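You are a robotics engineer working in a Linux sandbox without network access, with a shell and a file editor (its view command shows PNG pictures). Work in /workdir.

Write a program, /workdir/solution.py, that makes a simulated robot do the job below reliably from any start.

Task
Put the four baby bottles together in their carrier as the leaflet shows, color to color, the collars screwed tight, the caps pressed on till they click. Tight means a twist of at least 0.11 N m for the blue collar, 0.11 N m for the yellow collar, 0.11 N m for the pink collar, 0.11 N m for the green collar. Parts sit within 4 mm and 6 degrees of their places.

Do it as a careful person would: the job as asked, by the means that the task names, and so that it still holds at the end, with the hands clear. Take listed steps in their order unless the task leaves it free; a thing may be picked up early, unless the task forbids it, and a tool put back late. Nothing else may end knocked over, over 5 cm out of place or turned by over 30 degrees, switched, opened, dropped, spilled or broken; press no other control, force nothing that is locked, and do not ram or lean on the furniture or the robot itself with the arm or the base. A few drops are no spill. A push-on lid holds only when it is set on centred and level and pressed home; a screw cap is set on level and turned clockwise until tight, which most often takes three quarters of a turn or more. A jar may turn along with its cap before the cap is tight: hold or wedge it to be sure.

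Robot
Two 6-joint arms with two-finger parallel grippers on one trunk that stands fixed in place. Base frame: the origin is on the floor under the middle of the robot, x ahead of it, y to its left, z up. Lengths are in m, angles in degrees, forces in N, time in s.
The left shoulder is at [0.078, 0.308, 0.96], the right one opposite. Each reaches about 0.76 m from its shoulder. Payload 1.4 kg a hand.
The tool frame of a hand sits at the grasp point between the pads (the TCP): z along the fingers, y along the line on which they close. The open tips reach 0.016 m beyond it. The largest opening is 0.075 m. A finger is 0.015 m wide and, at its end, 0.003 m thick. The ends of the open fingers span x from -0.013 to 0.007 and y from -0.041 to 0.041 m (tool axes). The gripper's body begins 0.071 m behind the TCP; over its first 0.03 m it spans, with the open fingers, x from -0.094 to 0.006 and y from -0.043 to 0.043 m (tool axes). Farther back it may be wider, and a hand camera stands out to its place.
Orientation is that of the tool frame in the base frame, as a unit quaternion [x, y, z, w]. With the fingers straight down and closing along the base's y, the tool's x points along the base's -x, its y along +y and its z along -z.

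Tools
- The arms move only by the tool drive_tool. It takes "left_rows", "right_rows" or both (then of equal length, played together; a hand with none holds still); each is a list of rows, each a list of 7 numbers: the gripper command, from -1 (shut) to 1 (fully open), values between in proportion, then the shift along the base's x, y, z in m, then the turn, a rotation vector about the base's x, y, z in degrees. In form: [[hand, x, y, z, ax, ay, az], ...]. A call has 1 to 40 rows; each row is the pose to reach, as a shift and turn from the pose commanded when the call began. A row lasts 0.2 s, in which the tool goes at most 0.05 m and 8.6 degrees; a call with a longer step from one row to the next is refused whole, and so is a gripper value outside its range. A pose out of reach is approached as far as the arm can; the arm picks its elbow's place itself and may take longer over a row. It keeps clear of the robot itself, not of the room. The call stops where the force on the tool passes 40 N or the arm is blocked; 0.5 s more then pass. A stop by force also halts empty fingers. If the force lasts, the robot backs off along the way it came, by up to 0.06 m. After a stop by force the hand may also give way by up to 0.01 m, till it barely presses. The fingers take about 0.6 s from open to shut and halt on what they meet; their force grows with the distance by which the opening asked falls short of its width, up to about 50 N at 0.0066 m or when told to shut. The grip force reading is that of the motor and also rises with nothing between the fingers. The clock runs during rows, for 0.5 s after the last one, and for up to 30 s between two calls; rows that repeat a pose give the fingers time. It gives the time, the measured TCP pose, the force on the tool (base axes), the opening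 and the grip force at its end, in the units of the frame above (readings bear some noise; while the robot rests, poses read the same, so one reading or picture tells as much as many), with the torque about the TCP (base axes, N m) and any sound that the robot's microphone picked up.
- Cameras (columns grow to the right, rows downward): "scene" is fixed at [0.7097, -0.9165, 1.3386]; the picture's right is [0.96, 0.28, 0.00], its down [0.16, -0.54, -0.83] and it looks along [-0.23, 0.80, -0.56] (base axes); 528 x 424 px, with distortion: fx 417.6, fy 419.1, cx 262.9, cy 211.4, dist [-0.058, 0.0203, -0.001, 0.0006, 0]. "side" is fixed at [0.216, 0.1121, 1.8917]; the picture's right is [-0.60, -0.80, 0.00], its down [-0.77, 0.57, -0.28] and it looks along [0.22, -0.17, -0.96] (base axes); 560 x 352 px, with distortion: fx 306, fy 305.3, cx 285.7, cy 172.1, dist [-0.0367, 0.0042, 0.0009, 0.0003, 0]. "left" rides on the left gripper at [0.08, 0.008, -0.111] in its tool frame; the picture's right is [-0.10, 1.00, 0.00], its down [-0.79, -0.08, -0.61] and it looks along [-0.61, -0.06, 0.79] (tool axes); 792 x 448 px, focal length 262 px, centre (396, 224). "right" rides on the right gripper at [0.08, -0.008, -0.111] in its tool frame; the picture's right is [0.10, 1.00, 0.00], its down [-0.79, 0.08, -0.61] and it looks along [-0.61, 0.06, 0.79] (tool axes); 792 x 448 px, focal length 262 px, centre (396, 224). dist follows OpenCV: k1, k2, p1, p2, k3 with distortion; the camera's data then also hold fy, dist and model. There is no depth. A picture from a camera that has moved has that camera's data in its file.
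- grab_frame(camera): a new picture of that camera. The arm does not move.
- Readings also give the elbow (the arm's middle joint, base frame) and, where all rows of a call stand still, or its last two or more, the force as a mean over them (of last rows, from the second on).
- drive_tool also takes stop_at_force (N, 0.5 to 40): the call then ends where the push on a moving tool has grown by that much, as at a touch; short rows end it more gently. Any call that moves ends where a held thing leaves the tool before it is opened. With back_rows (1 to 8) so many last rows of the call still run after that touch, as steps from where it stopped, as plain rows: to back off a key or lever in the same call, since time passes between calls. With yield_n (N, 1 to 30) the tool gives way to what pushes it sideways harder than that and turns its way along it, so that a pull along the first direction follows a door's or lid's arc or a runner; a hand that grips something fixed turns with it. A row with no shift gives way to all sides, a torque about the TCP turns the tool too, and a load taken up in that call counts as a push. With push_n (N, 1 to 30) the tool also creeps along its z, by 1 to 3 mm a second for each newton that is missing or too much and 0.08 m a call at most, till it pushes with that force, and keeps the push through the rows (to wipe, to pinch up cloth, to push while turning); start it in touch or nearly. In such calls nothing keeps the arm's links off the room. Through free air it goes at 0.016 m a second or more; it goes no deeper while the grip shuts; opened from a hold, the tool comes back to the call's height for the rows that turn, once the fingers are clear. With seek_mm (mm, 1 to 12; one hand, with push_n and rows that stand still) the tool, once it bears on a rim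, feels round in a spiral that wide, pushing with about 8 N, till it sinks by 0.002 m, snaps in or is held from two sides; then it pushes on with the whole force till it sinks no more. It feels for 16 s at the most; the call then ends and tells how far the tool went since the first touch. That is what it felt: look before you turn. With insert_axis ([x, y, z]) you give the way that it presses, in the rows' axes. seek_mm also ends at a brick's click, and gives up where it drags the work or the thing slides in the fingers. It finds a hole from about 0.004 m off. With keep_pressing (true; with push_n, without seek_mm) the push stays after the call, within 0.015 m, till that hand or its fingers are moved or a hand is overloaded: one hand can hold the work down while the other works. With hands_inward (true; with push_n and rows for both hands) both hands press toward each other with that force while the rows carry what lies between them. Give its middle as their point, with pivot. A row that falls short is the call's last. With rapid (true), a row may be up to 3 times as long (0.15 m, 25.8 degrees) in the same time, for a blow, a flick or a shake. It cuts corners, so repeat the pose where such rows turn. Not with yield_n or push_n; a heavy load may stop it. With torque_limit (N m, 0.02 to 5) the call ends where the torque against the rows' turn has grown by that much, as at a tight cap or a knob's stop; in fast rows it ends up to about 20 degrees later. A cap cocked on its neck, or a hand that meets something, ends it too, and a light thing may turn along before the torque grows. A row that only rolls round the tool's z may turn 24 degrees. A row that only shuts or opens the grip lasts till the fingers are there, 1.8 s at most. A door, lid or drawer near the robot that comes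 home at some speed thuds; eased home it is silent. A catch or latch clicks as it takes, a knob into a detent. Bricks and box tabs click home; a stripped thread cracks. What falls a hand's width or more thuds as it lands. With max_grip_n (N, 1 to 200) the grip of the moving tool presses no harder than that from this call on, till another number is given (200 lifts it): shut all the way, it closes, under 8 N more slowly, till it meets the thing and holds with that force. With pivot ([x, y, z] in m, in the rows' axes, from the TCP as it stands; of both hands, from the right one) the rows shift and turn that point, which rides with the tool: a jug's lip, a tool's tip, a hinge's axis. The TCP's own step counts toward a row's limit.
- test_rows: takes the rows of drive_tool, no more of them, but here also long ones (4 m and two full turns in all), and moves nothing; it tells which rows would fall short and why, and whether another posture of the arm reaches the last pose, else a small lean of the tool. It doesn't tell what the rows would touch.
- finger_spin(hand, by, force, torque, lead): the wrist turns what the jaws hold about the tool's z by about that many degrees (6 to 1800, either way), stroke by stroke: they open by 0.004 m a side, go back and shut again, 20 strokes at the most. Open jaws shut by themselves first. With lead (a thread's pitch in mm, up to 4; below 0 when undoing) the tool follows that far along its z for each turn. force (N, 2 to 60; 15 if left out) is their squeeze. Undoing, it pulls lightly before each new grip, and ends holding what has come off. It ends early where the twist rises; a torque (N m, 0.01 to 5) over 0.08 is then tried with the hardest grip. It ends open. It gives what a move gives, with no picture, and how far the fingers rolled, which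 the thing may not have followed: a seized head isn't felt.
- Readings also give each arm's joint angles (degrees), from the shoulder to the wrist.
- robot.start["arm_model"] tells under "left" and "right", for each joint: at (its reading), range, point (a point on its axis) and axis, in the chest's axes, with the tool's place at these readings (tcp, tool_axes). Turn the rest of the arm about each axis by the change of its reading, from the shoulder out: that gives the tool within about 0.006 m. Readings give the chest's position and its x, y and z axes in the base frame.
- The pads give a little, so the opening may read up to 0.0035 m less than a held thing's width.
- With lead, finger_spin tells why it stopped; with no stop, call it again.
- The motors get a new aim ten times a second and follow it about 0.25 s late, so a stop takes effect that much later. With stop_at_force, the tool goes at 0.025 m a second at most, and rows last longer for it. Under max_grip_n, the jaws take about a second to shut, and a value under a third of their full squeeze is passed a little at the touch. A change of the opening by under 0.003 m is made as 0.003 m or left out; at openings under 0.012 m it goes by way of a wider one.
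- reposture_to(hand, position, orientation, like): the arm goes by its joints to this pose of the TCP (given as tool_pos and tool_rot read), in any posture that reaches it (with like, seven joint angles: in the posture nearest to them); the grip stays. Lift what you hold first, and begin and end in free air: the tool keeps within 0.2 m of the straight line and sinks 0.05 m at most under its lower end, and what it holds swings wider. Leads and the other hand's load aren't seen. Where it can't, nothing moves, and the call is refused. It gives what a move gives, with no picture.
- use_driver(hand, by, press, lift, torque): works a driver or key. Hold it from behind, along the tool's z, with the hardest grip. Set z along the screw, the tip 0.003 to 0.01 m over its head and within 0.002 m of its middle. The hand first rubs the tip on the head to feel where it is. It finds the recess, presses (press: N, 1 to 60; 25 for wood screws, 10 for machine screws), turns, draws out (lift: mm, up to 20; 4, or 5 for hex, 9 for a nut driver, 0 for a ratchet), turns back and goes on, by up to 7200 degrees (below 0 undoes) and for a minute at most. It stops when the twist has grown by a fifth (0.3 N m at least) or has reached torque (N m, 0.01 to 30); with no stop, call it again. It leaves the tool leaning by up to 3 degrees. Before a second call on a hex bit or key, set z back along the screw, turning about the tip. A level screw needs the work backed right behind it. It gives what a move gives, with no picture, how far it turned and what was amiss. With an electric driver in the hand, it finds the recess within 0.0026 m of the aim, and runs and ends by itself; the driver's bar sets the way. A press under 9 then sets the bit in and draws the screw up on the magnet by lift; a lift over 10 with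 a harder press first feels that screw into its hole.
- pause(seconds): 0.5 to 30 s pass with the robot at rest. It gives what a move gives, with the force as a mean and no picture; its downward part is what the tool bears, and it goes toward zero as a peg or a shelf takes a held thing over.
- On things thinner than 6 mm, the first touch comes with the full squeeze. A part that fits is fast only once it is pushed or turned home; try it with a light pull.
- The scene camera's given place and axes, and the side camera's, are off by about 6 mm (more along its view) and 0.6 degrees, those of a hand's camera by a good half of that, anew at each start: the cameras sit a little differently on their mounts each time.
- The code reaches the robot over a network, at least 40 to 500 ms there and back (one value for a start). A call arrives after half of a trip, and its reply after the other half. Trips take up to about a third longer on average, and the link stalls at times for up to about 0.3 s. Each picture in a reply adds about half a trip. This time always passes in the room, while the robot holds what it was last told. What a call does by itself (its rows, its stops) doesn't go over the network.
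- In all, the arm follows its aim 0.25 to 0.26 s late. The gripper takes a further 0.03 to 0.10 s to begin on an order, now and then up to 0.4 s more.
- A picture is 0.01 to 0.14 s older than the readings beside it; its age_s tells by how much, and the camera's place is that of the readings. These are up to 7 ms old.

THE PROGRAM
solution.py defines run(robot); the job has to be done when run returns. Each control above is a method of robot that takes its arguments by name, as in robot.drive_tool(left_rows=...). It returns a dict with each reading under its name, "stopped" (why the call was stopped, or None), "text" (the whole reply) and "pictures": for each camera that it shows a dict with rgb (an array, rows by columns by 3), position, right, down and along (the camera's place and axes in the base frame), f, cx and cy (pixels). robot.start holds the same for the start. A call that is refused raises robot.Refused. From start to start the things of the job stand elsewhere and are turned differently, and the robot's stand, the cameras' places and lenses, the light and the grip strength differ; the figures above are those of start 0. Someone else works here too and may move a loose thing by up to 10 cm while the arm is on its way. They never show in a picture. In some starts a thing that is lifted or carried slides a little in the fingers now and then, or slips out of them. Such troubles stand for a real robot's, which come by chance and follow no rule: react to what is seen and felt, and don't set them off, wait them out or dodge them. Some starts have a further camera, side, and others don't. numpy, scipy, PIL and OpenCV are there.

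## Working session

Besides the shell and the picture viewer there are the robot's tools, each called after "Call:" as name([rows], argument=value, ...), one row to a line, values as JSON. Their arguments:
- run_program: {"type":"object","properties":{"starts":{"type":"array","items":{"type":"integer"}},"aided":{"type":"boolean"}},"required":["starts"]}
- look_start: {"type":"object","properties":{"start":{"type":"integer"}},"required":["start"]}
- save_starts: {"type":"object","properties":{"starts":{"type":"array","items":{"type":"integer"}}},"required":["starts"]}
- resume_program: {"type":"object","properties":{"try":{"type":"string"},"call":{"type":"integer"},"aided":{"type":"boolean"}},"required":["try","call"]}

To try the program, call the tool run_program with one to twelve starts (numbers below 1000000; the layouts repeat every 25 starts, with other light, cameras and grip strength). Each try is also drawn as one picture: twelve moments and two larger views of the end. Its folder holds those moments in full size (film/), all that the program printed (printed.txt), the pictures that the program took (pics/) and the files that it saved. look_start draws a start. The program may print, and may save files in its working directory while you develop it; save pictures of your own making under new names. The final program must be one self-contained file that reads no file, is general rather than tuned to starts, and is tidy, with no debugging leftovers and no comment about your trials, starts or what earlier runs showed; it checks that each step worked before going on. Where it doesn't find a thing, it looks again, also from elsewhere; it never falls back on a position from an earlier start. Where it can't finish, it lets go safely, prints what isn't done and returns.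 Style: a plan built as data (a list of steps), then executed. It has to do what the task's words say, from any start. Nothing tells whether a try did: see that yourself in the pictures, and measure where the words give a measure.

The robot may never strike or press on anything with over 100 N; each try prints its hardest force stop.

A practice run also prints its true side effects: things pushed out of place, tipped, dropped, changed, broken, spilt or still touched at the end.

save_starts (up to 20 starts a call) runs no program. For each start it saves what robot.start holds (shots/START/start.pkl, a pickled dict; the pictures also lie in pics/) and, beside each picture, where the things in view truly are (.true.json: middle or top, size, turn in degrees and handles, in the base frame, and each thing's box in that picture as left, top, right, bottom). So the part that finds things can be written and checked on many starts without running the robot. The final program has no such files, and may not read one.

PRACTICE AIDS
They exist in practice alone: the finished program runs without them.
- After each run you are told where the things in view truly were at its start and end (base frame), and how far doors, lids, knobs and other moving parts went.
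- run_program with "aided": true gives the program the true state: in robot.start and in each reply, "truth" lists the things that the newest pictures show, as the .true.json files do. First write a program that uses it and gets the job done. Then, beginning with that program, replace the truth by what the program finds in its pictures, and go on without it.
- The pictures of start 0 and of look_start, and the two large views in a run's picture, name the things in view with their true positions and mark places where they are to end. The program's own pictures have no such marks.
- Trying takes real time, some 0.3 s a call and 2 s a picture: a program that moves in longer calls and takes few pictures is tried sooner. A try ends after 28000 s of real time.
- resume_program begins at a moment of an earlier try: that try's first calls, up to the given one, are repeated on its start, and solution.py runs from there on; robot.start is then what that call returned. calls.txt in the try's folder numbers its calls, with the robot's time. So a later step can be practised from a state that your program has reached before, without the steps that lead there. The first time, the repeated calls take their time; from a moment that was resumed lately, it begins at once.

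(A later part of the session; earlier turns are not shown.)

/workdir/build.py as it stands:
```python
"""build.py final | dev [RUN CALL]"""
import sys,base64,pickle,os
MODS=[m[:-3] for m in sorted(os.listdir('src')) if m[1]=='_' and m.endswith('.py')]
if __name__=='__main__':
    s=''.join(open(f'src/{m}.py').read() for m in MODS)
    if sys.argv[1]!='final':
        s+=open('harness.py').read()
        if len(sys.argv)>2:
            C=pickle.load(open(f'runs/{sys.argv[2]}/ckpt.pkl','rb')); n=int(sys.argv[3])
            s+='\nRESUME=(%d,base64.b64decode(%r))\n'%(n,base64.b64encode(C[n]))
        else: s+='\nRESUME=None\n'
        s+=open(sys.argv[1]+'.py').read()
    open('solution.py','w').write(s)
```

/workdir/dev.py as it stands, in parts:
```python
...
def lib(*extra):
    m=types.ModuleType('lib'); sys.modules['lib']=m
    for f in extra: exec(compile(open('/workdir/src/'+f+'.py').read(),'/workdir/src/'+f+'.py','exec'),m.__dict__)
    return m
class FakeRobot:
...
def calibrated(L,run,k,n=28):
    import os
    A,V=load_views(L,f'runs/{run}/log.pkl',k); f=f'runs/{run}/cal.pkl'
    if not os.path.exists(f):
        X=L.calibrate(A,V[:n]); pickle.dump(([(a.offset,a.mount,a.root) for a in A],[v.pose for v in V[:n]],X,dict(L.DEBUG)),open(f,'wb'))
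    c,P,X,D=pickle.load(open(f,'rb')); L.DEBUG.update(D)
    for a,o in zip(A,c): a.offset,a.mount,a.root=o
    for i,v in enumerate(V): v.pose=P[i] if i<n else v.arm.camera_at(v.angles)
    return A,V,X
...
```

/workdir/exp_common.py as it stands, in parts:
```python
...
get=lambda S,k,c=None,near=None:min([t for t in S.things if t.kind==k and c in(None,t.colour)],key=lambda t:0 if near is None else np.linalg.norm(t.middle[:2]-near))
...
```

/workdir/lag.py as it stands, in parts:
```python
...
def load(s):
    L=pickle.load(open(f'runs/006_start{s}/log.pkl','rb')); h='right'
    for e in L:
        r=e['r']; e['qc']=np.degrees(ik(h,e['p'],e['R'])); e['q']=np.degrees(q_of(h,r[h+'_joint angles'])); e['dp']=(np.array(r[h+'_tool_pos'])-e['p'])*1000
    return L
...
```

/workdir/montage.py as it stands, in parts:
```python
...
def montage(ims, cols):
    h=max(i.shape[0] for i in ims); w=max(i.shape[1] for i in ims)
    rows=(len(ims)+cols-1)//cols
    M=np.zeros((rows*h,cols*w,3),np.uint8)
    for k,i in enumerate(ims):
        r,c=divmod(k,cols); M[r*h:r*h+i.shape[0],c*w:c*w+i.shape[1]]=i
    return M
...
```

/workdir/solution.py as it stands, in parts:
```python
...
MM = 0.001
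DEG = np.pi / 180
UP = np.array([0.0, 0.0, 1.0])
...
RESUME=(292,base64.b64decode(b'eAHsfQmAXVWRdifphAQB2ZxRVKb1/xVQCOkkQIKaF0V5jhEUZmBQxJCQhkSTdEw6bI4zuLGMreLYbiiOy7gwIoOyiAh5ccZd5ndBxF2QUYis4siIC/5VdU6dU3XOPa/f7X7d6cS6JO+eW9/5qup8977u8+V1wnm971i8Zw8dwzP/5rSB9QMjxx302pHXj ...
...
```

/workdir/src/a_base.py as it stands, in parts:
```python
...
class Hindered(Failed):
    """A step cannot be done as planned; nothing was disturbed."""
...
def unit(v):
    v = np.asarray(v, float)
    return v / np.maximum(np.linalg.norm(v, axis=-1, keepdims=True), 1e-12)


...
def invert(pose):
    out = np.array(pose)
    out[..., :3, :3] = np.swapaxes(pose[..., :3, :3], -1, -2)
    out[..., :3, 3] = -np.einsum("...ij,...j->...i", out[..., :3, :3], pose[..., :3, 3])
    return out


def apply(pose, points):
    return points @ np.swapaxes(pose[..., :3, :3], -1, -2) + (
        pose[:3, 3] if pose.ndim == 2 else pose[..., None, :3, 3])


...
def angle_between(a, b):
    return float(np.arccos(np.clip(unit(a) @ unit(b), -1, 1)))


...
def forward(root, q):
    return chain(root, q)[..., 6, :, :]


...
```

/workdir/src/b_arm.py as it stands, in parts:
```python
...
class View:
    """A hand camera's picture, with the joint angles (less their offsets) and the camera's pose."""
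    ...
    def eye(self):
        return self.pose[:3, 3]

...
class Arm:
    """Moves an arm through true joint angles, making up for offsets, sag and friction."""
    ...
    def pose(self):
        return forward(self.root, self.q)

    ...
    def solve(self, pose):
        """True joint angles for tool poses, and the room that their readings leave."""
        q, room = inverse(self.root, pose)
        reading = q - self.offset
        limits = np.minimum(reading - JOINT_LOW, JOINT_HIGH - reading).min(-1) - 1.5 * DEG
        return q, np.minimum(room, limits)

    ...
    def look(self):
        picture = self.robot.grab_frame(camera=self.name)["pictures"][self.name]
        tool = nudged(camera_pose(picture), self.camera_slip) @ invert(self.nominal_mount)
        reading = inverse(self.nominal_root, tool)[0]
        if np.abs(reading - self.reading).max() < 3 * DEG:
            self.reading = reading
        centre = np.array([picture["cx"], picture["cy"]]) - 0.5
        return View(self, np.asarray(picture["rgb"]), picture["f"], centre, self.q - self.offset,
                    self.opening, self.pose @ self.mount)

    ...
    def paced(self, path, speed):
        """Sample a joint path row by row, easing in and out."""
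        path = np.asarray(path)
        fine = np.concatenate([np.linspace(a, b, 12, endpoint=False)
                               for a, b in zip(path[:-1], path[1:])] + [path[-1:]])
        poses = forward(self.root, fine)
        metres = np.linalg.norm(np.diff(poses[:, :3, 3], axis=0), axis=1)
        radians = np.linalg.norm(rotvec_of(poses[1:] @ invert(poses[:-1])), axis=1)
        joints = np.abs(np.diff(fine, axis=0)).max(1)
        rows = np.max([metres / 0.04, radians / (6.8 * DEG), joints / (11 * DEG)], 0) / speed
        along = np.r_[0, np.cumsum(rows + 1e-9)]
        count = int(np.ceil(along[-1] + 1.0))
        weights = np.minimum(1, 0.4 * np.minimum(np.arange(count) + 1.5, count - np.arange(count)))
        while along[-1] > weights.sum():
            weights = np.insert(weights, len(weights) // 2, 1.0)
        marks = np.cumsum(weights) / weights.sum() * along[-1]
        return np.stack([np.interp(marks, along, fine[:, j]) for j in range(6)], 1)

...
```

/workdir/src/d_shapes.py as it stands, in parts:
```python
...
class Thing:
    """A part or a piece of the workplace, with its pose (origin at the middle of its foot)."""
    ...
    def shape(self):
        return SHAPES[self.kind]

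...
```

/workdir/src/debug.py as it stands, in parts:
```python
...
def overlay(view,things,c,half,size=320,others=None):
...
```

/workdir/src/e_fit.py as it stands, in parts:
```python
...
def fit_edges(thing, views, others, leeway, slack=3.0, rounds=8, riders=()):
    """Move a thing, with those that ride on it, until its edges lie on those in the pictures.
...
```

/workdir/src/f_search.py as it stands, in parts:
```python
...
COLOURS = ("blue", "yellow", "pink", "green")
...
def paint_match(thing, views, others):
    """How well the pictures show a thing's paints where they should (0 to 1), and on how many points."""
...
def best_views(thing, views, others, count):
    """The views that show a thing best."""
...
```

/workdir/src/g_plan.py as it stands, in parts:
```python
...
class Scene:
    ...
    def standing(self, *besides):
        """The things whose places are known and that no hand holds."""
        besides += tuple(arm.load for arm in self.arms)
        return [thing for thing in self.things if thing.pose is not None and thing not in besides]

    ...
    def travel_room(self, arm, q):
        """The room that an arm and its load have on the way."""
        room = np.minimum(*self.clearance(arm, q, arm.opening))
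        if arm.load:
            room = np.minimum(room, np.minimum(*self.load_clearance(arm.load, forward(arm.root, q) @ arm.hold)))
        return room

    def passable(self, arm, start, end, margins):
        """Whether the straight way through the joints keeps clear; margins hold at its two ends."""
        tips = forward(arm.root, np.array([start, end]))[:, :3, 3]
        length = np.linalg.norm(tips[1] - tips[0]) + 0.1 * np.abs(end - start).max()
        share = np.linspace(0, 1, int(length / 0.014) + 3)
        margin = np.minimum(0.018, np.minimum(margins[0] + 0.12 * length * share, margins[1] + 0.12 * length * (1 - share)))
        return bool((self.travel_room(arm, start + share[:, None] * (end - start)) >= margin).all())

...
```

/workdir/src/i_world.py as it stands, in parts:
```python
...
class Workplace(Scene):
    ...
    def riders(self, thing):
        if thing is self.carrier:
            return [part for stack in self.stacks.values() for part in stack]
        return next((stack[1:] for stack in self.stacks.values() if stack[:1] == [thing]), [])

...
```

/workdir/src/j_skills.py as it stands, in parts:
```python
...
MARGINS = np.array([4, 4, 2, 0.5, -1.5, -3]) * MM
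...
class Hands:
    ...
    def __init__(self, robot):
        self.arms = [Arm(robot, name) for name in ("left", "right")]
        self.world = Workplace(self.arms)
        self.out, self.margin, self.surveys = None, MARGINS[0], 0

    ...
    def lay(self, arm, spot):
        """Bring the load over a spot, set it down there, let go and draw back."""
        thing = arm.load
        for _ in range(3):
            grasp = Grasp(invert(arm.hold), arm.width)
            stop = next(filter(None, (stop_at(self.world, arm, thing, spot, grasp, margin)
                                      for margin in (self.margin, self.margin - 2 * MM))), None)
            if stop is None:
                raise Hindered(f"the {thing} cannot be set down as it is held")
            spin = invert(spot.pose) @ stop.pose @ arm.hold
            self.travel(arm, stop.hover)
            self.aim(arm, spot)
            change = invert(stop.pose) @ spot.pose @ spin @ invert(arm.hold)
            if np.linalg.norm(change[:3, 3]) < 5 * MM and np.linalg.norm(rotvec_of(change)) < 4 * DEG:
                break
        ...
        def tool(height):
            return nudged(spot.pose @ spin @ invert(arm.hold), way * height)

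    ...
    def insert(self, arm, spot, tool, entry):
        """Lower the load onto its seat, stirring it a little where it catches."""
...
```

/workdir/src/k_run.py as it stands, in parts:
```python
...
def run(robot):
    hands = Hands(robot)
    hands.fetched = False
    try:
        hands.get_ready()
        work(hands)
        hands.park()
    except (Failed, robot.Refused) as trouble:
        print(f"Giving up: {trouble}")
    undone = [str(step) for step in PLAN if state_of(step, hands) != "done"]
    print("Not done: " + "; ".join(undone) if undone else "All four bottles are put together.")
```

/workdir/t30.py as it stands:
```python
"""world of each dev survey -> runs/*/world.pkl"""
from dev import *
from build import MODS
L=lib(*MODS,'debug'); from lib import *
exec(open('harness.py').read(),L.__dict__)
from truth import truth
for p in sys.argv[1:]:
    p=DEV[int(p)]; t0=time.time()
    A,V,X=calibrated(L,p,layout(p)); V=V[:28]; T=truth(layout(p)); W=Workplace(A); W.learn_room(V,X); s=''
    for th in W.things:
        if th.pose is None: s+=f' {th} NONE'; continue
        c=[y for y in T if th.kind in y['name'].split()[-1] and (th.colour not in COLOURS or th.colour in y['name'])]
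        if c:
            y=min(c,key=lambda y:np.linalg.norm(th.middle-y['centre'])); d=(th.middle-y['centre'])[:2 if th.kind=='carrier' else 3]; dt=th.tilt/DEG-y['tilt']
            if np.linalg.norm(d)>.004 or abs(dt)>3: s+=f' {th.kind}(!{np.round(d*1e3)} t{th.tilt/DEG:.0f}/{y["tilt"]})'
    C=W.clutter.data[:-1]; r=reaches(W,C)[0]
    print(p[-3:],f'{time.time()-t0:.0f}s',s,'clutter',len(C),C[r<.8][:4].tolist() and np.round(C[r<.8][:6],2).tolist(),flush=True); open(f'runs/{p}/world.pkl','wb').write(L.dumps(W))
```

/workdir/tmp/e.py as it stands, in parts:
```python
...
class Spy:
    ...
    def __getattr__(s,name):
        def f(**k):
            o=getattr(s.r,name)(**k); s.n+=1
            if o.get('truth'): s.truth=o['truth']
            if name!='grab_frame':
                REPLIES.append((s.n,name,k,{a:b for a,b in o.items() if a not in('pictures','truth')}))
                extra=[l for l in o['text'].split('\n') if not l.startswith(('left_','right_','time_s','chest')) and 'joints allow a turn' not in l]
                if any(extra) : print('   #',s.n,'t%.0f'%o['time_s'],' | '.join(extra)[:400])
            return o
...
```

View /workdir/tmp/a.png

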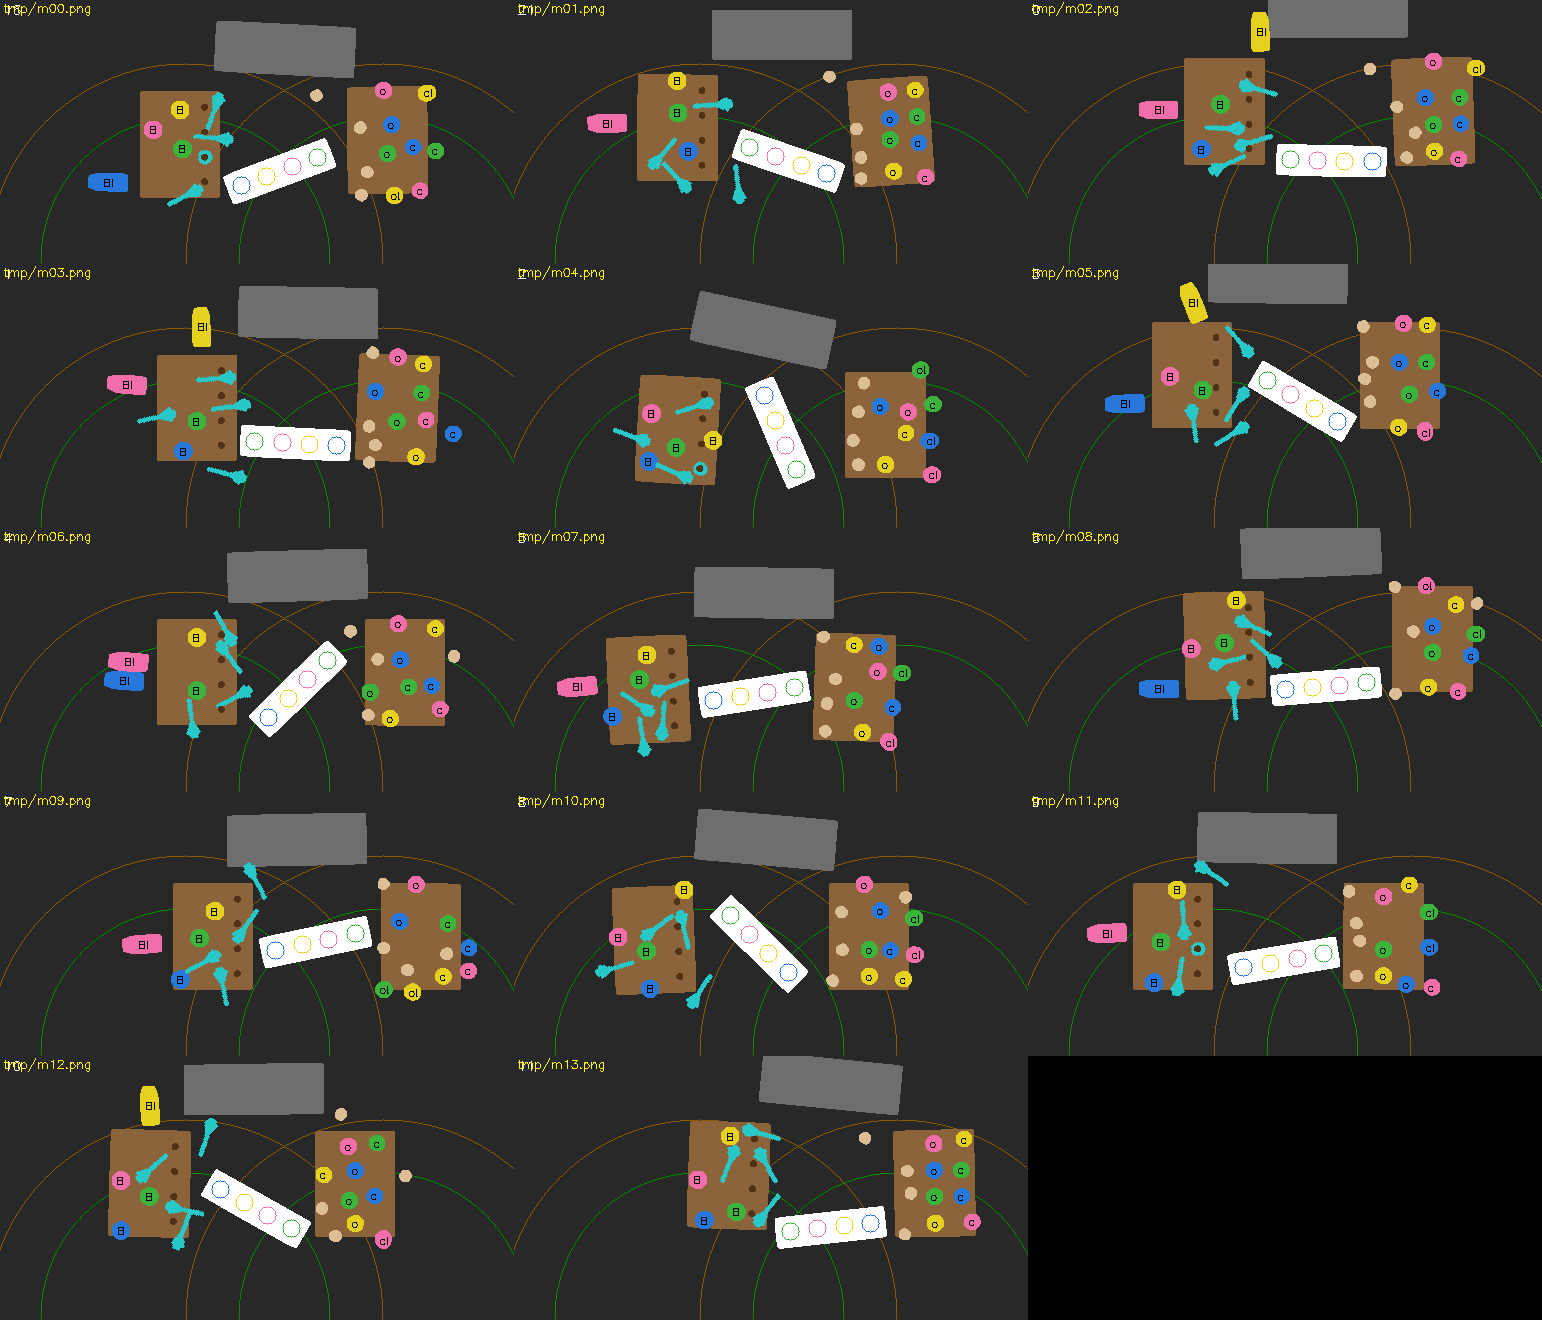

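```bash
cd /workdir
export OMP_NUM_THREADS=1; (python dry.py 0 1 2 3 4 5 6 > tmp/o1 2>&1 &); timeout 560 python dry.py 7 8 9 10 11 12 13 > tmp/o2 2>&1; sleep 5; cat tmp/o1 tmp/o2
```

```text
Traceback (most recent call last):
  File "/workdir/src/k_run.py", line 45, in work
    getattr(hands, step.action)(step.kind, step.colour)
    ~~~~~~~~~~~~~~~~~~~~~~~~~~~^^^^^^^^^^^^^^^^^^^^^^^^
  File "/workdir/src/j_skills.py", line 207, in put
    self.lay(move.arm, seat)
    ~~~~~~~~^^^^^^^^^^^^^^^^
  File "/workdir/src/j_skills.py", line 120, in lay
    self.travel(arm, stop.hover)
    ~~~~~~~~~~~^^^^^^^^^^^^^^^^^
  File "/workdir/src/j_skills.py", line 36, in travel
    path, self.out = self.world.route(arm, q), arm
                     ~~~~~~~~~~~~~~~~^^^^^^^^
  File "/workdir/src/g_plan.py", line 135, in route
    raise Hindered(f"the {arm.name} arm finds no clear way")
lib.Hindered: the left arm finds no clear way

During handling of the above exception, another exception occurred:

Traceback (most recent call last):
  File "/workdir/dry.py", line 58, in <module>
    try: work(h)
         ~~~~^^^
  File "/workdir/src/k_run.py", line 51, in work
    hands.recover()
    ~~~~~~~~~~~~~^^
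  File "/workdir/src/j_skills.py", line 68, in recover
    self.set_aside(arm)
    ~~~~~~~~~~~~~~^^^^^
  File "/workdir/src/j_skills.py", line 168, in set_aside
    raise Failed(f"there is no room to put down the {thing}")
lib.Failed: there is no room to put down the teal tube
L16 cpu3 t143 calls55 looks26:  [ carL0.5 ->0.33,0.01 t0] botL1.1/60° botL0.0 botL0.0 botL0.1 tubL0.0 !!put the tube (blue): the left arm finds no clear way!!
L21 cpu20 t1213 calls469 looks127:  [ carL0.6 ->0.36,0.03 t0] botL0.1 botL0.2/30° botL3.8/75° !!put the bottle (pink): the left arm finds no clear way!! botL0.0 botL2.1/68° tubL0.6/38° tubL1.7/75° tubL3.6/-60° [ tubR3.7/-90°/w36 ->0.52,-0.01 t82] tubR1.2/-45° nipR0.0 nipR0.0 nipR0.1 nipR0.2/30° colR0.0 SR240 colR0.0 SR240 colR0.1 SL240 colR0.2/30° SL240 capR0.0 capR0.1 capR0.1 capR0.2/30°
L0 cpu36 t1182 calls455 looks124:  [ carL0.6 ->0.36,-0.06 t0] botL0.2/30° !!put the bottle (yellow): no grasp brings the bottle to the yellow bottle!! botL1.7/68° botL0.0 !!put the bottle (yellow): no grasp brings the bottle to the yellow bottle!! !!put the bottle (yellow): no grasp brings the bottle to the yellow bottle!! [ botL6.4/142° ->0.52,0.01 t90] botR0.9/45° tubL0.7/45° tubL0.6/38° tubL2.2/52° tubL2.9/-67°/w36 nipR0.0 nipR0.0 nipR0.0 nipR0.2/30° colR0.0 SR246 colR0.0 SR240 colR0.3/38° SL240 colR0.1 SL234 capR0.0 capR0.8/45° capR0.0 capR0.1
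L1 cpu16 t1249 calls482 looks130:  [ carL0.5 ->0.31,-0.03 t0] botL0.1 [ botL2.1/135° ->0.47,0.05 t90] botR0.9/-38° botL1.8/60° botL0.0 tubL0.8/52° tubR0.9/-38° !!put the tube (yellow): the right arm finds no clear way!! tubR0.9/52° tubR1.0/-30° tubR4.0/-60° !!put the tube (yellow): the right arm finds no clear way!! tubR1.1/52° nipR0.0 nipR0.0 nipR0.5/45° nipR0.7/-30° colR0.0 SR240 colR0.0 SR240 colR0.1 SL240 colR0.1 SL246 capR0.0 capR0.1 capR0.0 capR0.1
L2 cpu15 t1211 calls461 looks120:  botL0.0 botL0.0 botL0.0 botL0.0 tubL0.1 tubL1.0/-38° tubL3.7/60° [ tubL3.4/-120°/w36 ->0.46,-0.02 t82] tubR0.9/-38° nipL0.1 nipR0.1 nipR0.0 nipR0.0 colR0.2/30° SL234 colR0.1 SL240 colR0.0 SL240 colR0.1 SL240 capR0.3/30° capR0.1 capR0.3 capR0.1
L3 cpu25 t1235 calls479 looks132:  [ carR0.8 ->0.44,0.03 t0] botL1.6/68° [ botL3.4/128° ->0.41,0.51 t90] botL0.6/45° botL0.0 botL0.0 tubL0.7/52° tubL1.4/75° [ tubL2.9/120°/w36 ->0.32,0.15 t82] tubL1.4/75° [ tubL5.9/-90°/w36 ->0.47,0.35 t82] tubL0.5/38° nipR0.0 nipR0.0 nipR0.2/30° nipR0.5/45° colR0.1 SR234 colR0.1 SR234 colR0.6/38° SL234 colR0.5/45° SL234 capR0.0 capR0.3/38° capR0.3/30° capR0.5/45°
L5 cpu33 t1264 calls484 looks131:  [ carL0.5 ->0.35,0.13 t0] botL0.0 botL0.0 botL2.8/75° botL0.0 tubL1.0/-45° !!put the tube (blue): the left arm finds no clear way!! tubL0.6/45° tubL0.7/45° [ tubL3.4/-97°/w36 ->0.49,0.08 t82] tubL0.7/45° !!put the tube (blue): no grasp brings the tube to the blue bottle!! [ tubL6.4/-82°/w8 ->0.49,0.08 t82] tubL0.7/45° nipL0.0 nipL0.0 nipR0.1 nipR0.1 colR0.7/45° SL246 colL0.1 SL240 colR0.1 SL240 colR0.0 SL240 capL0.5/45° capR0.2/30° capR0.7/-22° capR0.1
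L6 cpu16 t1189 calls456 looks124:  [ carR0.5 ->0.37,-0.04 t0] botL0.7/52° botL0.2/30° botL0.1 botL0.2/30° tubL0.5/38° tubL0.8/45° tubL1.5/68° [ tubL3.5/-90°/w36 ->0.42,0.24 t82] tubL0.5/38° nipR0.1 nipR0.0 nipR0.3/30° nipR0.8/52° colR0.1 SL240 colR0.0 SL240 colR0.9/52° SR240 colR0.0 SR240 capR0.1 capR0.2/23° capR0.0 capR0.2/23°
L7 cpu19 t1199 calls464 looks122:  botL0.0 botL0.0 !!put the bottle (yellow): the left arm finds no clear way!! botL0.6/45° botR0.5/45° botR0.1 tubR1.2/-38° tubL0.4/38° tubL3.8/-60°/w36 [ tubR5.1/128°/w8 !!put the tube (green): the teal tube cannot be set down as it is held!! tubL0.7/52° nipR0.0 nipR0.0 nipR0.0 nipR0.3/30° colR0.0 SL240 colR1.1 SR240 colR0.1 SR240 colR0.2 SR240 capR0.0 capR0.0 capR0.0 capR0.0
L8 cpu12 t1191 calls455 looks120:  botL0.0 botL0.1 botL0.0 botL0.0 tubL0.8/52° tubL0.9/52° tubL2.0/75° [ tubL3.2/-97°/w36 ->0.29,0.17 t82] tubL1.3/-45° nipR0.0 nipR0.1 nipL0.1 nipR1.4/52° colR0.0 SL240 colR0.1 SL240 colR0.4/38° SL240 colL0.3/30° SL234 capR0.0 capR0.1 capR0.5/38° capR0.9/52°
Traceback (most recent call last):
  File "/workdir/src/k_run.py", line 45, in work
    getattr(hands, step.action)(step.kind, step.colour)
    ~~~~~~~~~~~~~~~~~~~~~~~~~~~^^^^^^^^^^^^^^^^^^^^^^^^
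  File "/workdir/src/j_skills.py", line 207, in put
    self.lay(move.arm, seat)
    ~~~~~~~~^^^^^^^^^^^^^^^^
  File "/workdir/src/j_skills.py", line 120, in lay
    self.travel(arm, stop.hover)
    ~~~~~~~~~~~^^^^^^^^^^^^^^^^^
  File "/workdir/src/j_skills.py", line 36, in travel
    path, self.out = self.world.route(arm, q), arm
                     ~~~~~~~~~~~~~~~~^^^^^^^^
  File "/workdir/src/g_plan.py", line 135, in route
    raise Hindered(f"the {arm.name} arm finds no clear way")
lib.Hindered: the left arm finds no clear way

During handling of the above exception, another exception occurred:

Traceback (most recent call last):
  File "/workdir/dry.py", line 58, in <module>
    try: work(h)
         ~~~~^^^
  File "/workdir/src/k_run.py", line 51, in work
    hands.recover()
    ~~~~~~~~~~~~~^^
  File "/workdir/src/j_skills.py", line 68, in recover
    self.set_aside(arm)
    ~~~~~~~~~~~~~~^^^^^
  File "/workdir/src/j_skills.py", line 168, in set_aside
    raise Failed(f"there is no room to put down the {thing}")
lib.Failed: there is no room to put down the teal tube
L9 cpu5 t319 calls133 looks45:  [ carL0.6 ->0.34,0.09 t0] botL0.0 botL0.1 botL2.7/75° botL0.0 !!put the bottle (green): the left arm finds no clear way!! botL0.0 !!put the bottle (green): the left arm finds no clear way!! botL0.0 !!put the bottle (green): the left arm finds no clear way!! botL0.0 !!put the bottle (green): the left arm finds no clear way!! botL0.0 !!put the bottle (green): the left arm finds no clear way!! botL0.0 !!put the bottle (green): the left arm finds no clear way!! botL0.0 !!put the bottle (green): the left arm finds no clear way!! botL0.0 !!put the bottle (green): the left arm finds no clear way!! tubL0.0 !!put the tube (blue): the left arm finds no clear way!!
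L10 cpu19 t1270 calls487 looks132:  [ carL0.6 ->0.39,0.09 t0] botL0.0 [ botL2.2/135° ->0.52,0.07 t90] botR1.5/-45° botL0.0 botL0.0 tubL0.7/45° tubL1.8/38° [ tubL3.1/113°/w36 ->0.42,0.39 t82] tubL0.5/38° [ tubL3.1/-82°/w36 ->0.35,0.18 t82] tubL0.7/45° nipL0.1 nipL0.1/23° nipR0.1 nipR0.6/38° colR0.5/45° SL240 colR0.2/30° SL240 colR0.1/23° SL240 colR0.0 SL240 capR0.6/45° capR0.2/30° capR0.7 capR0.1/23°
L11 cpu9 t1144 calls446 looks120:  [ carR0.6 ->0.33,-0.10 t0] botL0.2/30° botL0.1/23° botL0.0 botL0.0 tubL1.8/60° tubL2.2/-30° tubL3.5/90° tubL3.8/75°/w36 nipR0.0 nipR0.0 nipR0.1 nipR0.1/23° colR0.0 SR246 colR0.0 SR240 colR0.1 SR240 colR0.0 SL240 capR0.0 capR0.2/30° capR0.0 capR0.0
```

```bash
cd /workdir; tail -n 3 tmp/o1 | cut -c1-900; pkill -f dry.py; python - <<'E'
def sub(f,a,b,n=1):
    s=open(f).read(); assert s.count(a)>=1,(f,a); open(f,'w').write(s.replace(a,b) if n==0 else s.replace(a,b,n))
f='src/g_plan.py'
s=open(f).read()
i=s.index('    def passable')
s=s[:i]+'''    def passable(self, arm, start, end, margin, ends):
        """Whether the straight way through the joints keeps a margin, which narrows to the room at its two ends."""
        tips = forward(arm.root, np.array([start, end]))[:, :3, 3]
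        length = np.linalg.norm(tips[1] - tips[0]) + 0.15 * np.abs(end - start).max()
        share = np.linspace(0, 1, int(length / 0.012) + 3)
        needed = np.minimum(margin, np.minimum(ends[0] + 0.1 * length * share, ends[1] + 0.1 * length * (1 - share)))
        q = start + share[:, None] * (end - start)
        return all((self.travel_room(arm, q[part]) >= needed[part]).all() for part in (np.s_[1::4], np.s_[:]))

    def waypoints(self, arm, start, goal, count):
        """Random joint angles between and around two sets: higher, to the side, and leaning outward."""
        random = np.random.default_rng(count)
        q = start + random.choice([0, 0, 0.2, 0.5, 0.8, 1, 1], (count, 1)) * (goal - start)
        q[:, 4:] *= random.choice([1, 1, 0.5, 0], (count, 2))
        poses, size = forward(arm.root, q), random.uniform(0.15, 1, (count, 1))
        across = unit(np.cross(poses[:, :3, 3] - arm.root[:3, 3], UP))
        poses[:, :3, :3] = (Rotation.from_rotvec(across * size * random.uniform(-0.3, 0.9, (count, 1))).as_matrix()
                            @ poses[:, :3, :3])
        poses[:, :3, 3] += size * random.uniform([-0.13, -0.13, -0.02], [0.13, 0.13, 0.2], (count, 3))
        q, room = arm.solve(poses)
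        return q[room > 0]

    def route(self, arm, goal):
        """Joint angles by way of which an arm gets to the goal's: two trees grow till they share a waypoint."""
        def length(a, b):
            return np.linalg.norm((a - b) * [1, 1.3, 1, 0.6, 0.5, 0.3], axis=-1)

        for margin, count in ((0.018, 200), (0.014, 600), (0.007, 900)):
            nodes = np.array([arm.q, goal])
            rooms = self.travel_room(arm, nodes) - 3 * MM
            passable = cache(lambda i, j: self.passable(arm, nodes[i], nodes[j], margin, rooms[[i, j]]))
            if passable(0, 1):
                return [goal]
            more = self.waypoints(arm, *nodes, count)
            more = more[self.travel_room(arm, more) > margin + 2 * MM]
            nodes = np.r_[nodes, more[np.argsort(length(more, nodes[0]) + length(more, goal))]]
            rooms, trees = np.r_[rooms, np.ones(len(more))], [{0: [0]}, {1: [1]}]
            for new in range(2, len(nodes)):
                for root, tree in enumerate(trees):
                    near = [root] + sorted(tree, key=lambda old: length(nodes[old], nodes[new]))[:2]
                    for old in islice((old for old in near if passable(old, new)), 1):
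                        tree[new] = tree[old] + [new]
                if all(new in tree for tree in trees):
                    rest, path = trees[0][new][1:-1] + trees[1][new][::-1], [0]
                    while rest:
                        far = max(k for k in range(len(rest)) if k == 0 or passable(path[-1], rest[k]))
                        path, rest = path + [rest[far]], rest[far + 1:]
                    return list(nodes[path[1:]])
        raise Hindered(f"the {arm.name} arm finds no clear way")
'''
open(f,'w').write(s)
sub('src/b_arm.py','''        along = np.r_[0, np.cumsum(rows + 1e-9)]''','''        ways = unit(np.diff(fine, axis=0))
        bends = np.linalg.norm(np.diff(ways, axis=0), axis=1) * np.minimum(12 * np.minimum(rows[1:], rows[:-1]), 1)
        rows += 0.6 * min(speed, 1) * (np.r_[bends, 0] + np.r_[0, bends])
        along = np.r_[0, np.cumsum(rows + 1e-9)]''')
E
export OMP_NUM_THREADS=1; (timeout 300 python dry.py 0 1 2 3 4 5 7 6 > tmp/o1 2>&1 &); timeout 300 python dry.py 8 9 10 11 12 13 > tmp/o2 2>&1; sleep 100; cat tmp/o1 tmp/o2 | sed 's/ nip.*//' | cut -c1-700; grep -c '!!' tmp/o1 tmp/o2
```

```text
L2 cpu15 t1211 calls461 looks120:  botL0.0 botL0.0 botL0.0 botL0.0 tubL0.1 tubL1.0/-38° tubL3.7/60° [ tubL3.4/-120°/w36 ->0.46,-0.02 t82] tubR0.9/-38° nipL0.1 nipR0.1 nipR0.0 nipR0.0 colR0.2/30° SL234 colR0.1 SL240 colR0.0 SL240 colR0.1 SL240 capR0.3/30° capR0.1 capR0.3 capR0.1
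L3 cpu25 t1235 calls479 looks132:  [ carR0.8 ->0.44,0.03 t0] botL1.6/68° [ botL3.4/128° ->0.41,0.51 t90] botL0.6/45° botL0.0 botL0.0 tubL0.7/52° tubL1.4/75° [ tubL2.9/120°/w36 ->0.32,0.15 t82] tubL1.4/75° [ tubL5.9/-90°/w36 ->0.47,0.35 t82] tubL0.5/38° nipR0.0 nipR0.0 nipR0.2/30° nipR0.5/45° colR0.1 SR234 colR0.1 SR234 colR0.6/38° SL234 colR0.5/45° SL234 capR0.0 capR0.3/38° capR0.3/30° capR0.5/45°
L4 cpu40 t1286 calls505 looks130:  [ carR0.5 ->0.36,-0.04 t0] botL2.2/60°/w37 botL0.0 botL1.6/60° !!put the bottle (pink): the left arm finds no clear way!! botL0.3/30° botL0.1 tubL1.4/68° [ tubL3.2/-105°/w36 ->0.37,0.35 t82] tubR0.9/-38° [ tubL7.3/-113°/w8 !!put the tube (pink): the teal tube cannot be set down as it is held!! tubR0.7/-30° tubL2.0/-60° nipR0.0 nipR0.0 nipR0.0 nipR0.0 colR0.0 SL240 colR0.0 SL240 colR0.0 SR234 colR0.0 SR234 capR0.0 capR0.0 capR0.0 capR0.0
L16 cpu15 t1188 calls451 looks120:  [ carL0.5 ->0.33,0.01 t0] botL1.1/60° botL0.0 botL0.0 botL0.1 tubL0.0 tubL0.7/45° tubR2.7/-30°/w36 tubL2.6/90°
L21 cpu23 t1206 calls460 looks124:  [ carL0.6 ->0.36,0.03 t0] botL0.1 botL0.2/30° botL3.8/75° botL0.1 tubL0.6/38° tubL1.7/75° tubL3.6/-60° [ tubR3.7/-90°/w36 ->0.52,-0.01 t82] tubR1.2/-45°
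L0 cpu44 t1198 calls455 looks124:  [ carL0.6 ->0.36,-0.06 t0] botL0.2/30° !!put the bottle (yellow): no grasp brings the bottle to the yellow bottle!! botL1.7/68° botL0.0 !!put the bottle (yellow): no grasp brings the bottle to the yellow bottle!! !!put the bottle (yellow): no grasp brings the bottle to the yellow bottle!! [ botL6.4/142° ->0.52,0.01 t90] botR0.9/45° tubL0.7/45° tubL0.6/38° tubL2.2/52° tubL2.9/-67°/w36
L1 cpu20 t1237 calls469 looks128:  [ carL0.5 ->0.31,-0.03 t0] botL0.1 [ botL2.1/135° ->0.47,0.05 t90] botR0.9/-38° botL1.8/60° botL0.0 tubL0.8/52° tubR0.9/-38° tubR1.0/-30° [ tubL3.6/-113°/w36 ->0.34,0.24 t82] tubL0.4/38°
L2 cpu19 t1224 calls459 looks120:  botL0.0 botL0.0 botL0.0 botL0.0 tubL0.1 tubL1.0/-38° tubL3.7/60° [ tubL3.4/-120°/w36 ->0.46,-0.02 t82] tubR0.9/-38°
L3 cpu24 t1252 calls479 looks132:  [ carR0.8 ->0.44,0.03 t0] botL1.6/68° [ botL3.4/128° ->0.41,0.51 t90] botL0.6/45° botL0.0 botL0.0 tubL0.7/52° tubL1.4/75° [ tubL2.9/120°/w36 ->0.32,0.15 t82] tubL1.4/75° [ tubL5.9/-90°/w36 ->0.47,0.35 t82] tubL0.5/38°
L5 cpu41 t1246 calls473 looks128:  [ carL0.5 ->0.35,0.13 t0] botL0.0 botL0.0 botL2.8/75° botL0.0 tubL1.0/-45° tubL0.6/45° [ tubL3.4/-97°/w36 ->0.49,0.08 t82] tubL0.7/45° !!put the tube (green): no grasp brings the tube to the green bottle!! !!put the tube (green): no grasp brings the tube to the green bottle!! [ tubL6.4/-82°/w8 ->0.49,0.08 t82] tubL0.7/45°
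L6 cpu18 t1200 calls456 looks124:  [ carR0.5 ->0.37,-0.04 t0] botL0.7/52° botL0.2/30° botL0.1 botL0.2/30° tubL0.5/38° tubL0.8/45° tubL1.5/68° [ tubL3.5/-90°/w36 ->0.42,0.24 t82] tubL0.5/38°
L7 cpu16 t1185 calls451 looks119:  botL0.0 botL0.0 botL0.8/45° botR0.5/45° tubR1.2/-38° tubL0.4/38° tubL3.8/-60°/w36 [ tubR5.1/128°/w8 !!put the tube (green): the teal tube cannot be set down as it is held!! tubL0.7/52°
L8 cpu15 t1205 calls455 looks120:  botL0.0 botL0.1 botL0.0 botL0.0 tubL0.8/52° tubL0.9/52° tubL2.0/75° [ tubL3.2/-97°/w36 ->0.29,0.17 t82] tubL1.3/-45°
L9 cpu20 t1245 calls472 looks128:  [ carL0.6 ->0.34,0.09 t0] botL0.0 botL0.1 botL2.7/75° botL0.0 tubL0.0 tubL1.6/-52° [ tubL3.4/-90°/w36 ->0.49,0.07 t82] tubL0.7/45° [ tubL4.7/105°/w8 ->0.49,0.18 t82] tubR0.9/-38°
L10 cpu24 t1290 calls487 looks132:  [ carL0.6 ->0.39,0.09 t0] botL0.0 [ botL2.2/135° ->0.52,0.07 t90] botR1.5/-45° botL0.0 botL0.0 tubL0.7/45° tubL1.8/38° [ tubL3.1/113°/w36 ->0.42,0.39 t82] tubL0.5/38° [ tubL3.1/-82°/w36 ->0.35,0.18 t82] tubL0.7/45°
L11 cpu12 t1161 calls448 looks120:  [ carR0.6 ->0.33,-0.10 t0] botL0.2/30° botL0.1/23° botL0.0 botL0.0 tubL1.8/60° tubL2.2/-30° tubL3.5/90° tubL3.8/75°/w36
tmp/o1:2
tmp/o2:1
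```

```bash
cd /workdir; cat tmp/o1 | tail -n 2| cut -c1-800; df -h . | tail -1; ls -la runs/022_start111/pics | head -8; du -sh runs; cat montage.py; python - <<'E'
import pickle
s=pickle.load(open('/workdir/shots/11/start.pkl','rb')); print(list(s))
E
```

```text
L3 cpu24 t1252 calls479 looks132:  [ carR0.8 ->0.44,0.03 t0] botL1.6/68° [ botL3.4/128° ->0.41,0.51 t90] botL0.6/45° botL0.0 botL0.0 tubL0.7/52° tubL1.4/75° [ tubL2.9/120°/w36 ->0.32,0.15 t82] tubL1.4/75° [ tubL5.9/-90°/w36 ->0.47,0.35 t82] tubL0.5/38° nipR0.0 nipR0.0 nipR0.2/30° nipR0.5/45° colR0.1 SR234 colR0.1 SR234 colR0.6/38° SL234 colR0.5/45° SL234 capR0.0 capR0.3/38° capR0.3/30° capR0.5/45°
L5 cpu41 t1246 calls473 looks128:  [ carL0.5 ->0.35,0.13 t0] botL0.0 botL0.0 botL2.8/75° botL0.0 tubL1.0/-45° tubL0.6/45° [ tubL3.4/-97°/w36 ->0.49,0.08 t82] tubL0.7/45° !!put the tube (green): no grasp brings the tube to the green bottle!! !!put the tube (green): no grasp brings the tube to the green bottle!! [ tubL6.4/-82°/w8 ->0.49,0.08 t82] tubL0.7/45° nipL0.0 nipL0.0 nipR0.1 nipR0.1 colR0.7/45° SL246 colL0.1 SL240 colR0.1 SL240 colR0.0 SL240 capL0.5/45° capR0.2/30° capR0.7/-22° capR0.1
/dev/vda        252G  2.7G   79G   4% /
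total 7168
drwxr-xr-x 2 agent agent   4096 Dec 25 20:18 .
drwxr-xr-x 4 agent agent   4096 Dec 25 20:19 ..
-rw-r--r-- 1 agent agent    199 Jan  1  1970 339_right.json
-rw-r--r-- 1 agent agent 602752 Jan  1  1970 339_right.png
-rw-r--r-- 1 agent agent    199 Jan  1  1970 341_right.json
-rw-r--r-- 1 agent agent 597296 Jan  1  1970 341_right.png
-rw-r--r-- 1 agent agent    199 Jan  1  1970 345_right.json
1.2G	runs
import sys, cv2, numpy as np
def montage(ims, cols):
    h=max(i.shape[0] for i in ims); w=max(i.shape[1] for i in ims)
    rows=(len(ims)+cols-1)//cols
    M=np.zeros((rows*h,cols*w,3),np.uint8)
    for k,i in enumerate(ims):
        r,c=divmod(k,cols); M[r*h:r*h+i.shape[0],c*w:c*w+i.shape[1]]=i
    return M
if __name__=='__main__':
    out=sys.argv[1]; cols=int(sys.argv[2]); sc=float(sys.argv[3])
    ims=[]
    for f in sys.argv[4:]:
        i=cv2.imread(f); i=cv2.resize(i,None,fx=sc,fy=sc,interpolation=cv2.INTER_CUBIC if sc>1 else cv2.INTER_AREA)
        cv2.putText(i,f[-28:],(3,12),0,0.4,(0,255,255),1); ims.append(i)
    cv2.imwrite(out,montage(ims,cols))
['stopped', 'text', 'time_s', 'left_tool_pos', 'left_tool_rot', 'left_ft_force', 'left_moment', 'left_gripper_width', 'left_grasp_force', 'left_joint angles', 'left_elbow', 'right_tool_pos', 'right_tool_rot', 'right_ft_force', 'right_moment', 'right_gripper_width', 'right_grasp_force', 'right_joint angles', 'right_elbow', 'chest position', 'chest axes', 'pictures', 'arm_model']
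```

```bash
cd /workdir; sed -i 's/for margin in (self.margin, self.margin - 2 \* MM))), None)/for margin in self.margin - np.array([0, 2, 4.5]) * MM)), None)/' src/j_skills.py
cat > harness.py <<'E'

# ---- dev harness
import pickle,time,io,zlib,base64
np.set_printoptions(precision=1,suppress=True,linewidth=170)
PICS=[];REPLIES=[];CKPT={};DETAIL=[]
def dumps(obj):
    G=globals()
    class P(pickle.Pickler):
        def persistent_id(s,o):
            if type(o).__name__ in('Spy','FakeRobot','Robot'): return 'ROBOT'
            if isinstance(o,type) and G.get(o.__name__) is o and o.__module__==Thing.__module__: return o.__name__
    b=io.BytesIO(); P(b).dump(obj); return zlib.compress(b.getvalue(),1)
def loads(data,robot):
    G=globals()
    class U(pickle.Unpickler):
        def persistent_load(s,n): return robot if n=='ROBOT' else G[n]
    return U(io.BytesIO(zlib.decompress(data))).load()
E
cat > devrun.py <<'E'

class Spy:
    def __init__(s,r,n=0): s.r=r; s.start=r.start; s.Refused=r.Refused; s.n=n; s.truth=r.start.get('truth',[]); s.t=0
    def __getattr__(s,name):
        def f(**k):
            s.n+=1; o=getattr(s.r,name)(**k)
            if o.get('truth'): s.truth=o['truth']
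            if name!='grab_frame':
                s.t=o.get('time_s',s.t); o.pop('pictures',None)
                REPLIES.append((s.n,name,k,{a:b for a,b in o.items() if a!='truth'}))
                extra=[l for l in o['text'].split('\n') if not l.startswith(('left_','right_','time_s','chest','stops so far')) and 'joints allow a turn' not in l]
                if any(extra): say('   ##',' | '.join(extra)[:300])
            return o
        return f
R=H=None; _print=print
def say(*a): DETAIL.append(f'{R.n} t{R.t:.0f} p{len(PICS)-1} '+' '.join(map(str,a)))
def print(*a): say('!!',*a); _print(f'{R.n} p{len(PICS)-1}',*a)
def true_of(th):
    c=[t for t in R.truth if th.kind in t['name'].split()[-1] and (th.colour not in COLOURS or th.colour in t['name'])]
    if not c or th.pose is None: return ''
    m=th.middle+(th.kind=='carrier')*.015*UP; t=min(c,key=lambda t:np.linalg.norm(m-t['centre'])); d=(m-t['centre'])*1e3
    return f" T{d} tilt {th.tilt/DEG:.0f}/{t['tilt']}" if np.linalg.norm(d)<40 or th.colour in COLOURS else ' T?'
def wrap(cls,name):
    def deco(g):
        f=getattr(cls,name); setattr(cls,name,lambda *a,**k:g(f,*a,**k))
    return deco
def snap(): return [(t.kind,t.colour,t.pose.copy()) for t in H.world.things if t.pose is not None]
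@wrap(Arm,'look')
def _(f,a):
    v=f(a); PICS.append(dict(hand=a.name,angles=v.angles,opening=v.opening,pose=v.pose,mount=a.mount,note='',things=[],n=R.n,truth=R.truth,focal=v.focal,all=snap(),fits=[])); return v
@wrap(Workplace,'fit')
def _(f,w,th,views,leeway,moves):
    t0=time.process_time(); o=f(w,th,views,leeway,moves); new=replace(th,pose=o.pose); held=any(a.load is th for a in w.arms); P=PICS[-1]
    R3=views[0].tool[:3,:3].T if held else np.eye(3)
    say(f"   {'hold' if held else 'sight'} {th} s{o.support:.2f} n{o.edges} p{paint_match(new,views,w.standing(th))[0]:.2f} d{R3@(new.middle-th.middle)*1e3} a{angle_between(new.pose[:3,2],th.pose[:3,2])/DEG:.1f}"+true_of(new)+(' MULTI' if time.process_time()-t0>.25 else ''))
    P['fits'].append(dict(thing=(th.kind,th.colour,th.pose.copy()),riders=[(t.kind,t.colour,t.pose.copy()) for t in w.riders(th)],pose=o.pose,support=o.support,held=held))
    P['things']+=[(t.kind,t.colour,o.pose@invert(th.pose)@t.pose) for t in [th,*w.riders(th)]]; P['note']+=f'{th.kind[:3]}{o.support:.2f} '; return o
@wrap(Workplace,'sits')
def _(f,w,part,colour,views):
    seat=w.seat(part.kind,colour,part in w.fast).pose; tr=replace(part,pose=seat); O=w.standing(part); V=best_views(tr,views,O,6)
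    fit=fit_edges(tr,V,O,[2*MM]*3+[3*DEG]*3,3,9); tr.pose=fit.pose; miss=apply(invert(seat)@fit.pose,part.shape.middle)-part.shape.middle
    o=f(w,part,colour,views); say(f'   sits {part} {o} s{fit.support:.2f} n{fit.edges} miss{miss*1e3} a{angle_between(fit.pose[:3,2],seat[:3,2])/DEG:.1f}'+true_of(tr))
    PICS[-1]['things'].insert(0,(part.kind,part.colour,fit.pose)); PICS[-1]['note']+=f'sits{o}'; return o
@wrap(Workplace,'locate')
def _(f,w,views):
    lost=[t for t in w.things if t.pose is None]; f(w,views)
    say('located',[f'{t} {"NONE" if t.pose is None else np.round(t.middle*1e3)}' for t in lost if len(lost)<15 or t.pose is None])
@wrap(Arm,'shut')
def _(f,a,force): f(a,force); say(f'   shut {a.opening*1e3:.1f} f{a.reply[a.name+"_grasp_force"]} z{a.pose[2,3]*1e3:.1f}')
@wrap(Arm,'bear')
def _(f,a,P,F): f(a,P,F); say(f'   bear {np.reshape(F,(-1,3))[-1]} F{a.force} Mz{a.moment[2]:.2f} d{(a.pose[:3,3]-P[-1][:3,3])*1e3}')
@wrap(Arm,'slide')
def _(f,a,goal,speed=.5,**k):
    f(a,goal,speed,**k)
    if speed<.16: say(f'   slid miss{(a.pose[:3,3]-goal[:3,3])*1e3} F{a.force}')
@wrap(Hands,'take')
def _(f,h,m): say(f'  take {m.thing} {m.arm.name} cost{m.cost:.1f} w{m.grasp.width*1e3:.0f} lean{np.arctan2(m.grasp.pose[0,2],-m.grasp.pose[2,2])/DEG:.0f} at{m.thing.middle*1e3} tilt{m.thing.tilt/DEG:.0f} lane{m.stop.lane*1e3} open{m.stop.opening*1e3:.0f}'); f(h,m)
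@wrap(Hands,'lay')
def _(f,h,a,spot): say(f'  lay {a.load} at{spot.pose[:3,3]*1e3}'); f(h,a,spot)
def ckpt(h,label): CKPT[R.n]=dumps(h); say('CKPT',label)
for _n in('fetch','put','screw','press'):
    @wrap(Hands,_n)
    def _(f,h,kind,colour,_n=_n):
        ckpt(h,f'{_n} {kind} {colour}')
        if R.n>=STOP_AT or (_n,kind) == STOP_STEP: raise KeyboardInterrupt
        f(h,kind,colour)
@wrap(Hands,'recover')
def _(f,h): say('RECOVER'); f(h)
STOP_AT=1500; STOP_STEP=None
_run=run; _Hands=Hands
def run(robot):
    global R,H,Hands
    R=Spy(robot,RESUME[0] if RESUME else 0)
    if RESUME: H=loads(RESUME[1],R); H.get_ready=lambda:None
    else: H=_Hands(R)
    class Fake:
        def __new__(c,r): return H
    if RESUME: del H.get_ready; _Hands.get_ready=lambda s:None
    global dumps; d0=dumps
    def dumps(o):
        global Hands
        Hands=_Hands; return d0(o)
    Hands=Fake
    try: _run(R)
    except KeyboardInterrupt: pass
    finally:
        _print(f'calls {R.n} t{R.t:.0f} cpu {time.process_time():.0f}')
        pickle.dump((PICS,REPLIES),open('log.pkl','wb')); pickle.dump(CKPT,open('ckpt.pkl','wb')); open('detail.txt','w').write('\n'.join(DETAIL)+'\n')
E
python - <<'E'
def sub(f,a,b,n=1):
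    s=open(f).read(); assert s.count(a)>=1,(f,a); open(f,'w').write(s.replace(a,b) if n==0 else s.replace(a,b,n))
sub('/workdir/src/k_run.py','    hands.fetched = False\n','')
sub('/workdir/src/j_skills.py','self.out, self.margin, self.surveys = None, MARGINS[0], 0','self.out, self.margin, self.surveys, self.fetched = None, MARGINS[0], 0, False')
E
cat > pics.py <<'E'
"""pics.py RUN OUT half size idx... : zoomed overlay of logged shots around their things (half<=0 whole picture)"""
from dev import *
from build import MODS
from montage import montage
import cv2
L=lib(*MODS,'debug')
def load(run):
    P,R=pickle.load(open(f'runs/{run}/log.pkl','rb')); F=sorted((f for f in glob.glob(f'runs/{run}/pics/*.png') if not f.split('/')[-1].startswith('000_')),key=lambda f:int(f.split('/')[-1].split('_')[0]))[-len(P):]
    for e,f in zip(P,F): e['file']=f
    return P,R
def view(e):
    a=L.Arm(FakeRobot(0),e['hand']); a.mount=e['mount']
    return L.View(a,cv2.imread(e['file'])[...,::-1].copy(),e['focal'],np.array([395.5,223.5]),e['angles'],e['opening'],e['pose'])
if __name__=='__main__':
  P,R=load(sys.argv[1]); half,size=float(sys.argv[3]),int(sys.argv[4]); idx=[]
  for x in sys.argv[5:]: idx+=list(range(int(x.split('-')[0]),int(x.split('-')[-1])+1))
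  ims=[]
  for i in idx:
    e=P[i]; v=view(e); T=[L.Thing(*x) for x in e['things']]; c=T[0].middle if T else v.tool[:3,3]
    im=L.overlay(v,T,c,half,size) if half>0 else cv2.resize(v.rgb[...,::-1],(size,size*448//792)); cv2.putText(im,f"{i} {e['note']}",(3,14),0,.45,(0,255,255),1); ims.append(im)
  cv2.imwrite(sys.argv[2],montage(ims,max(1,1600//size)))
E
python build.py devrun && python -c "import solution"
```

```text
(no output)
```

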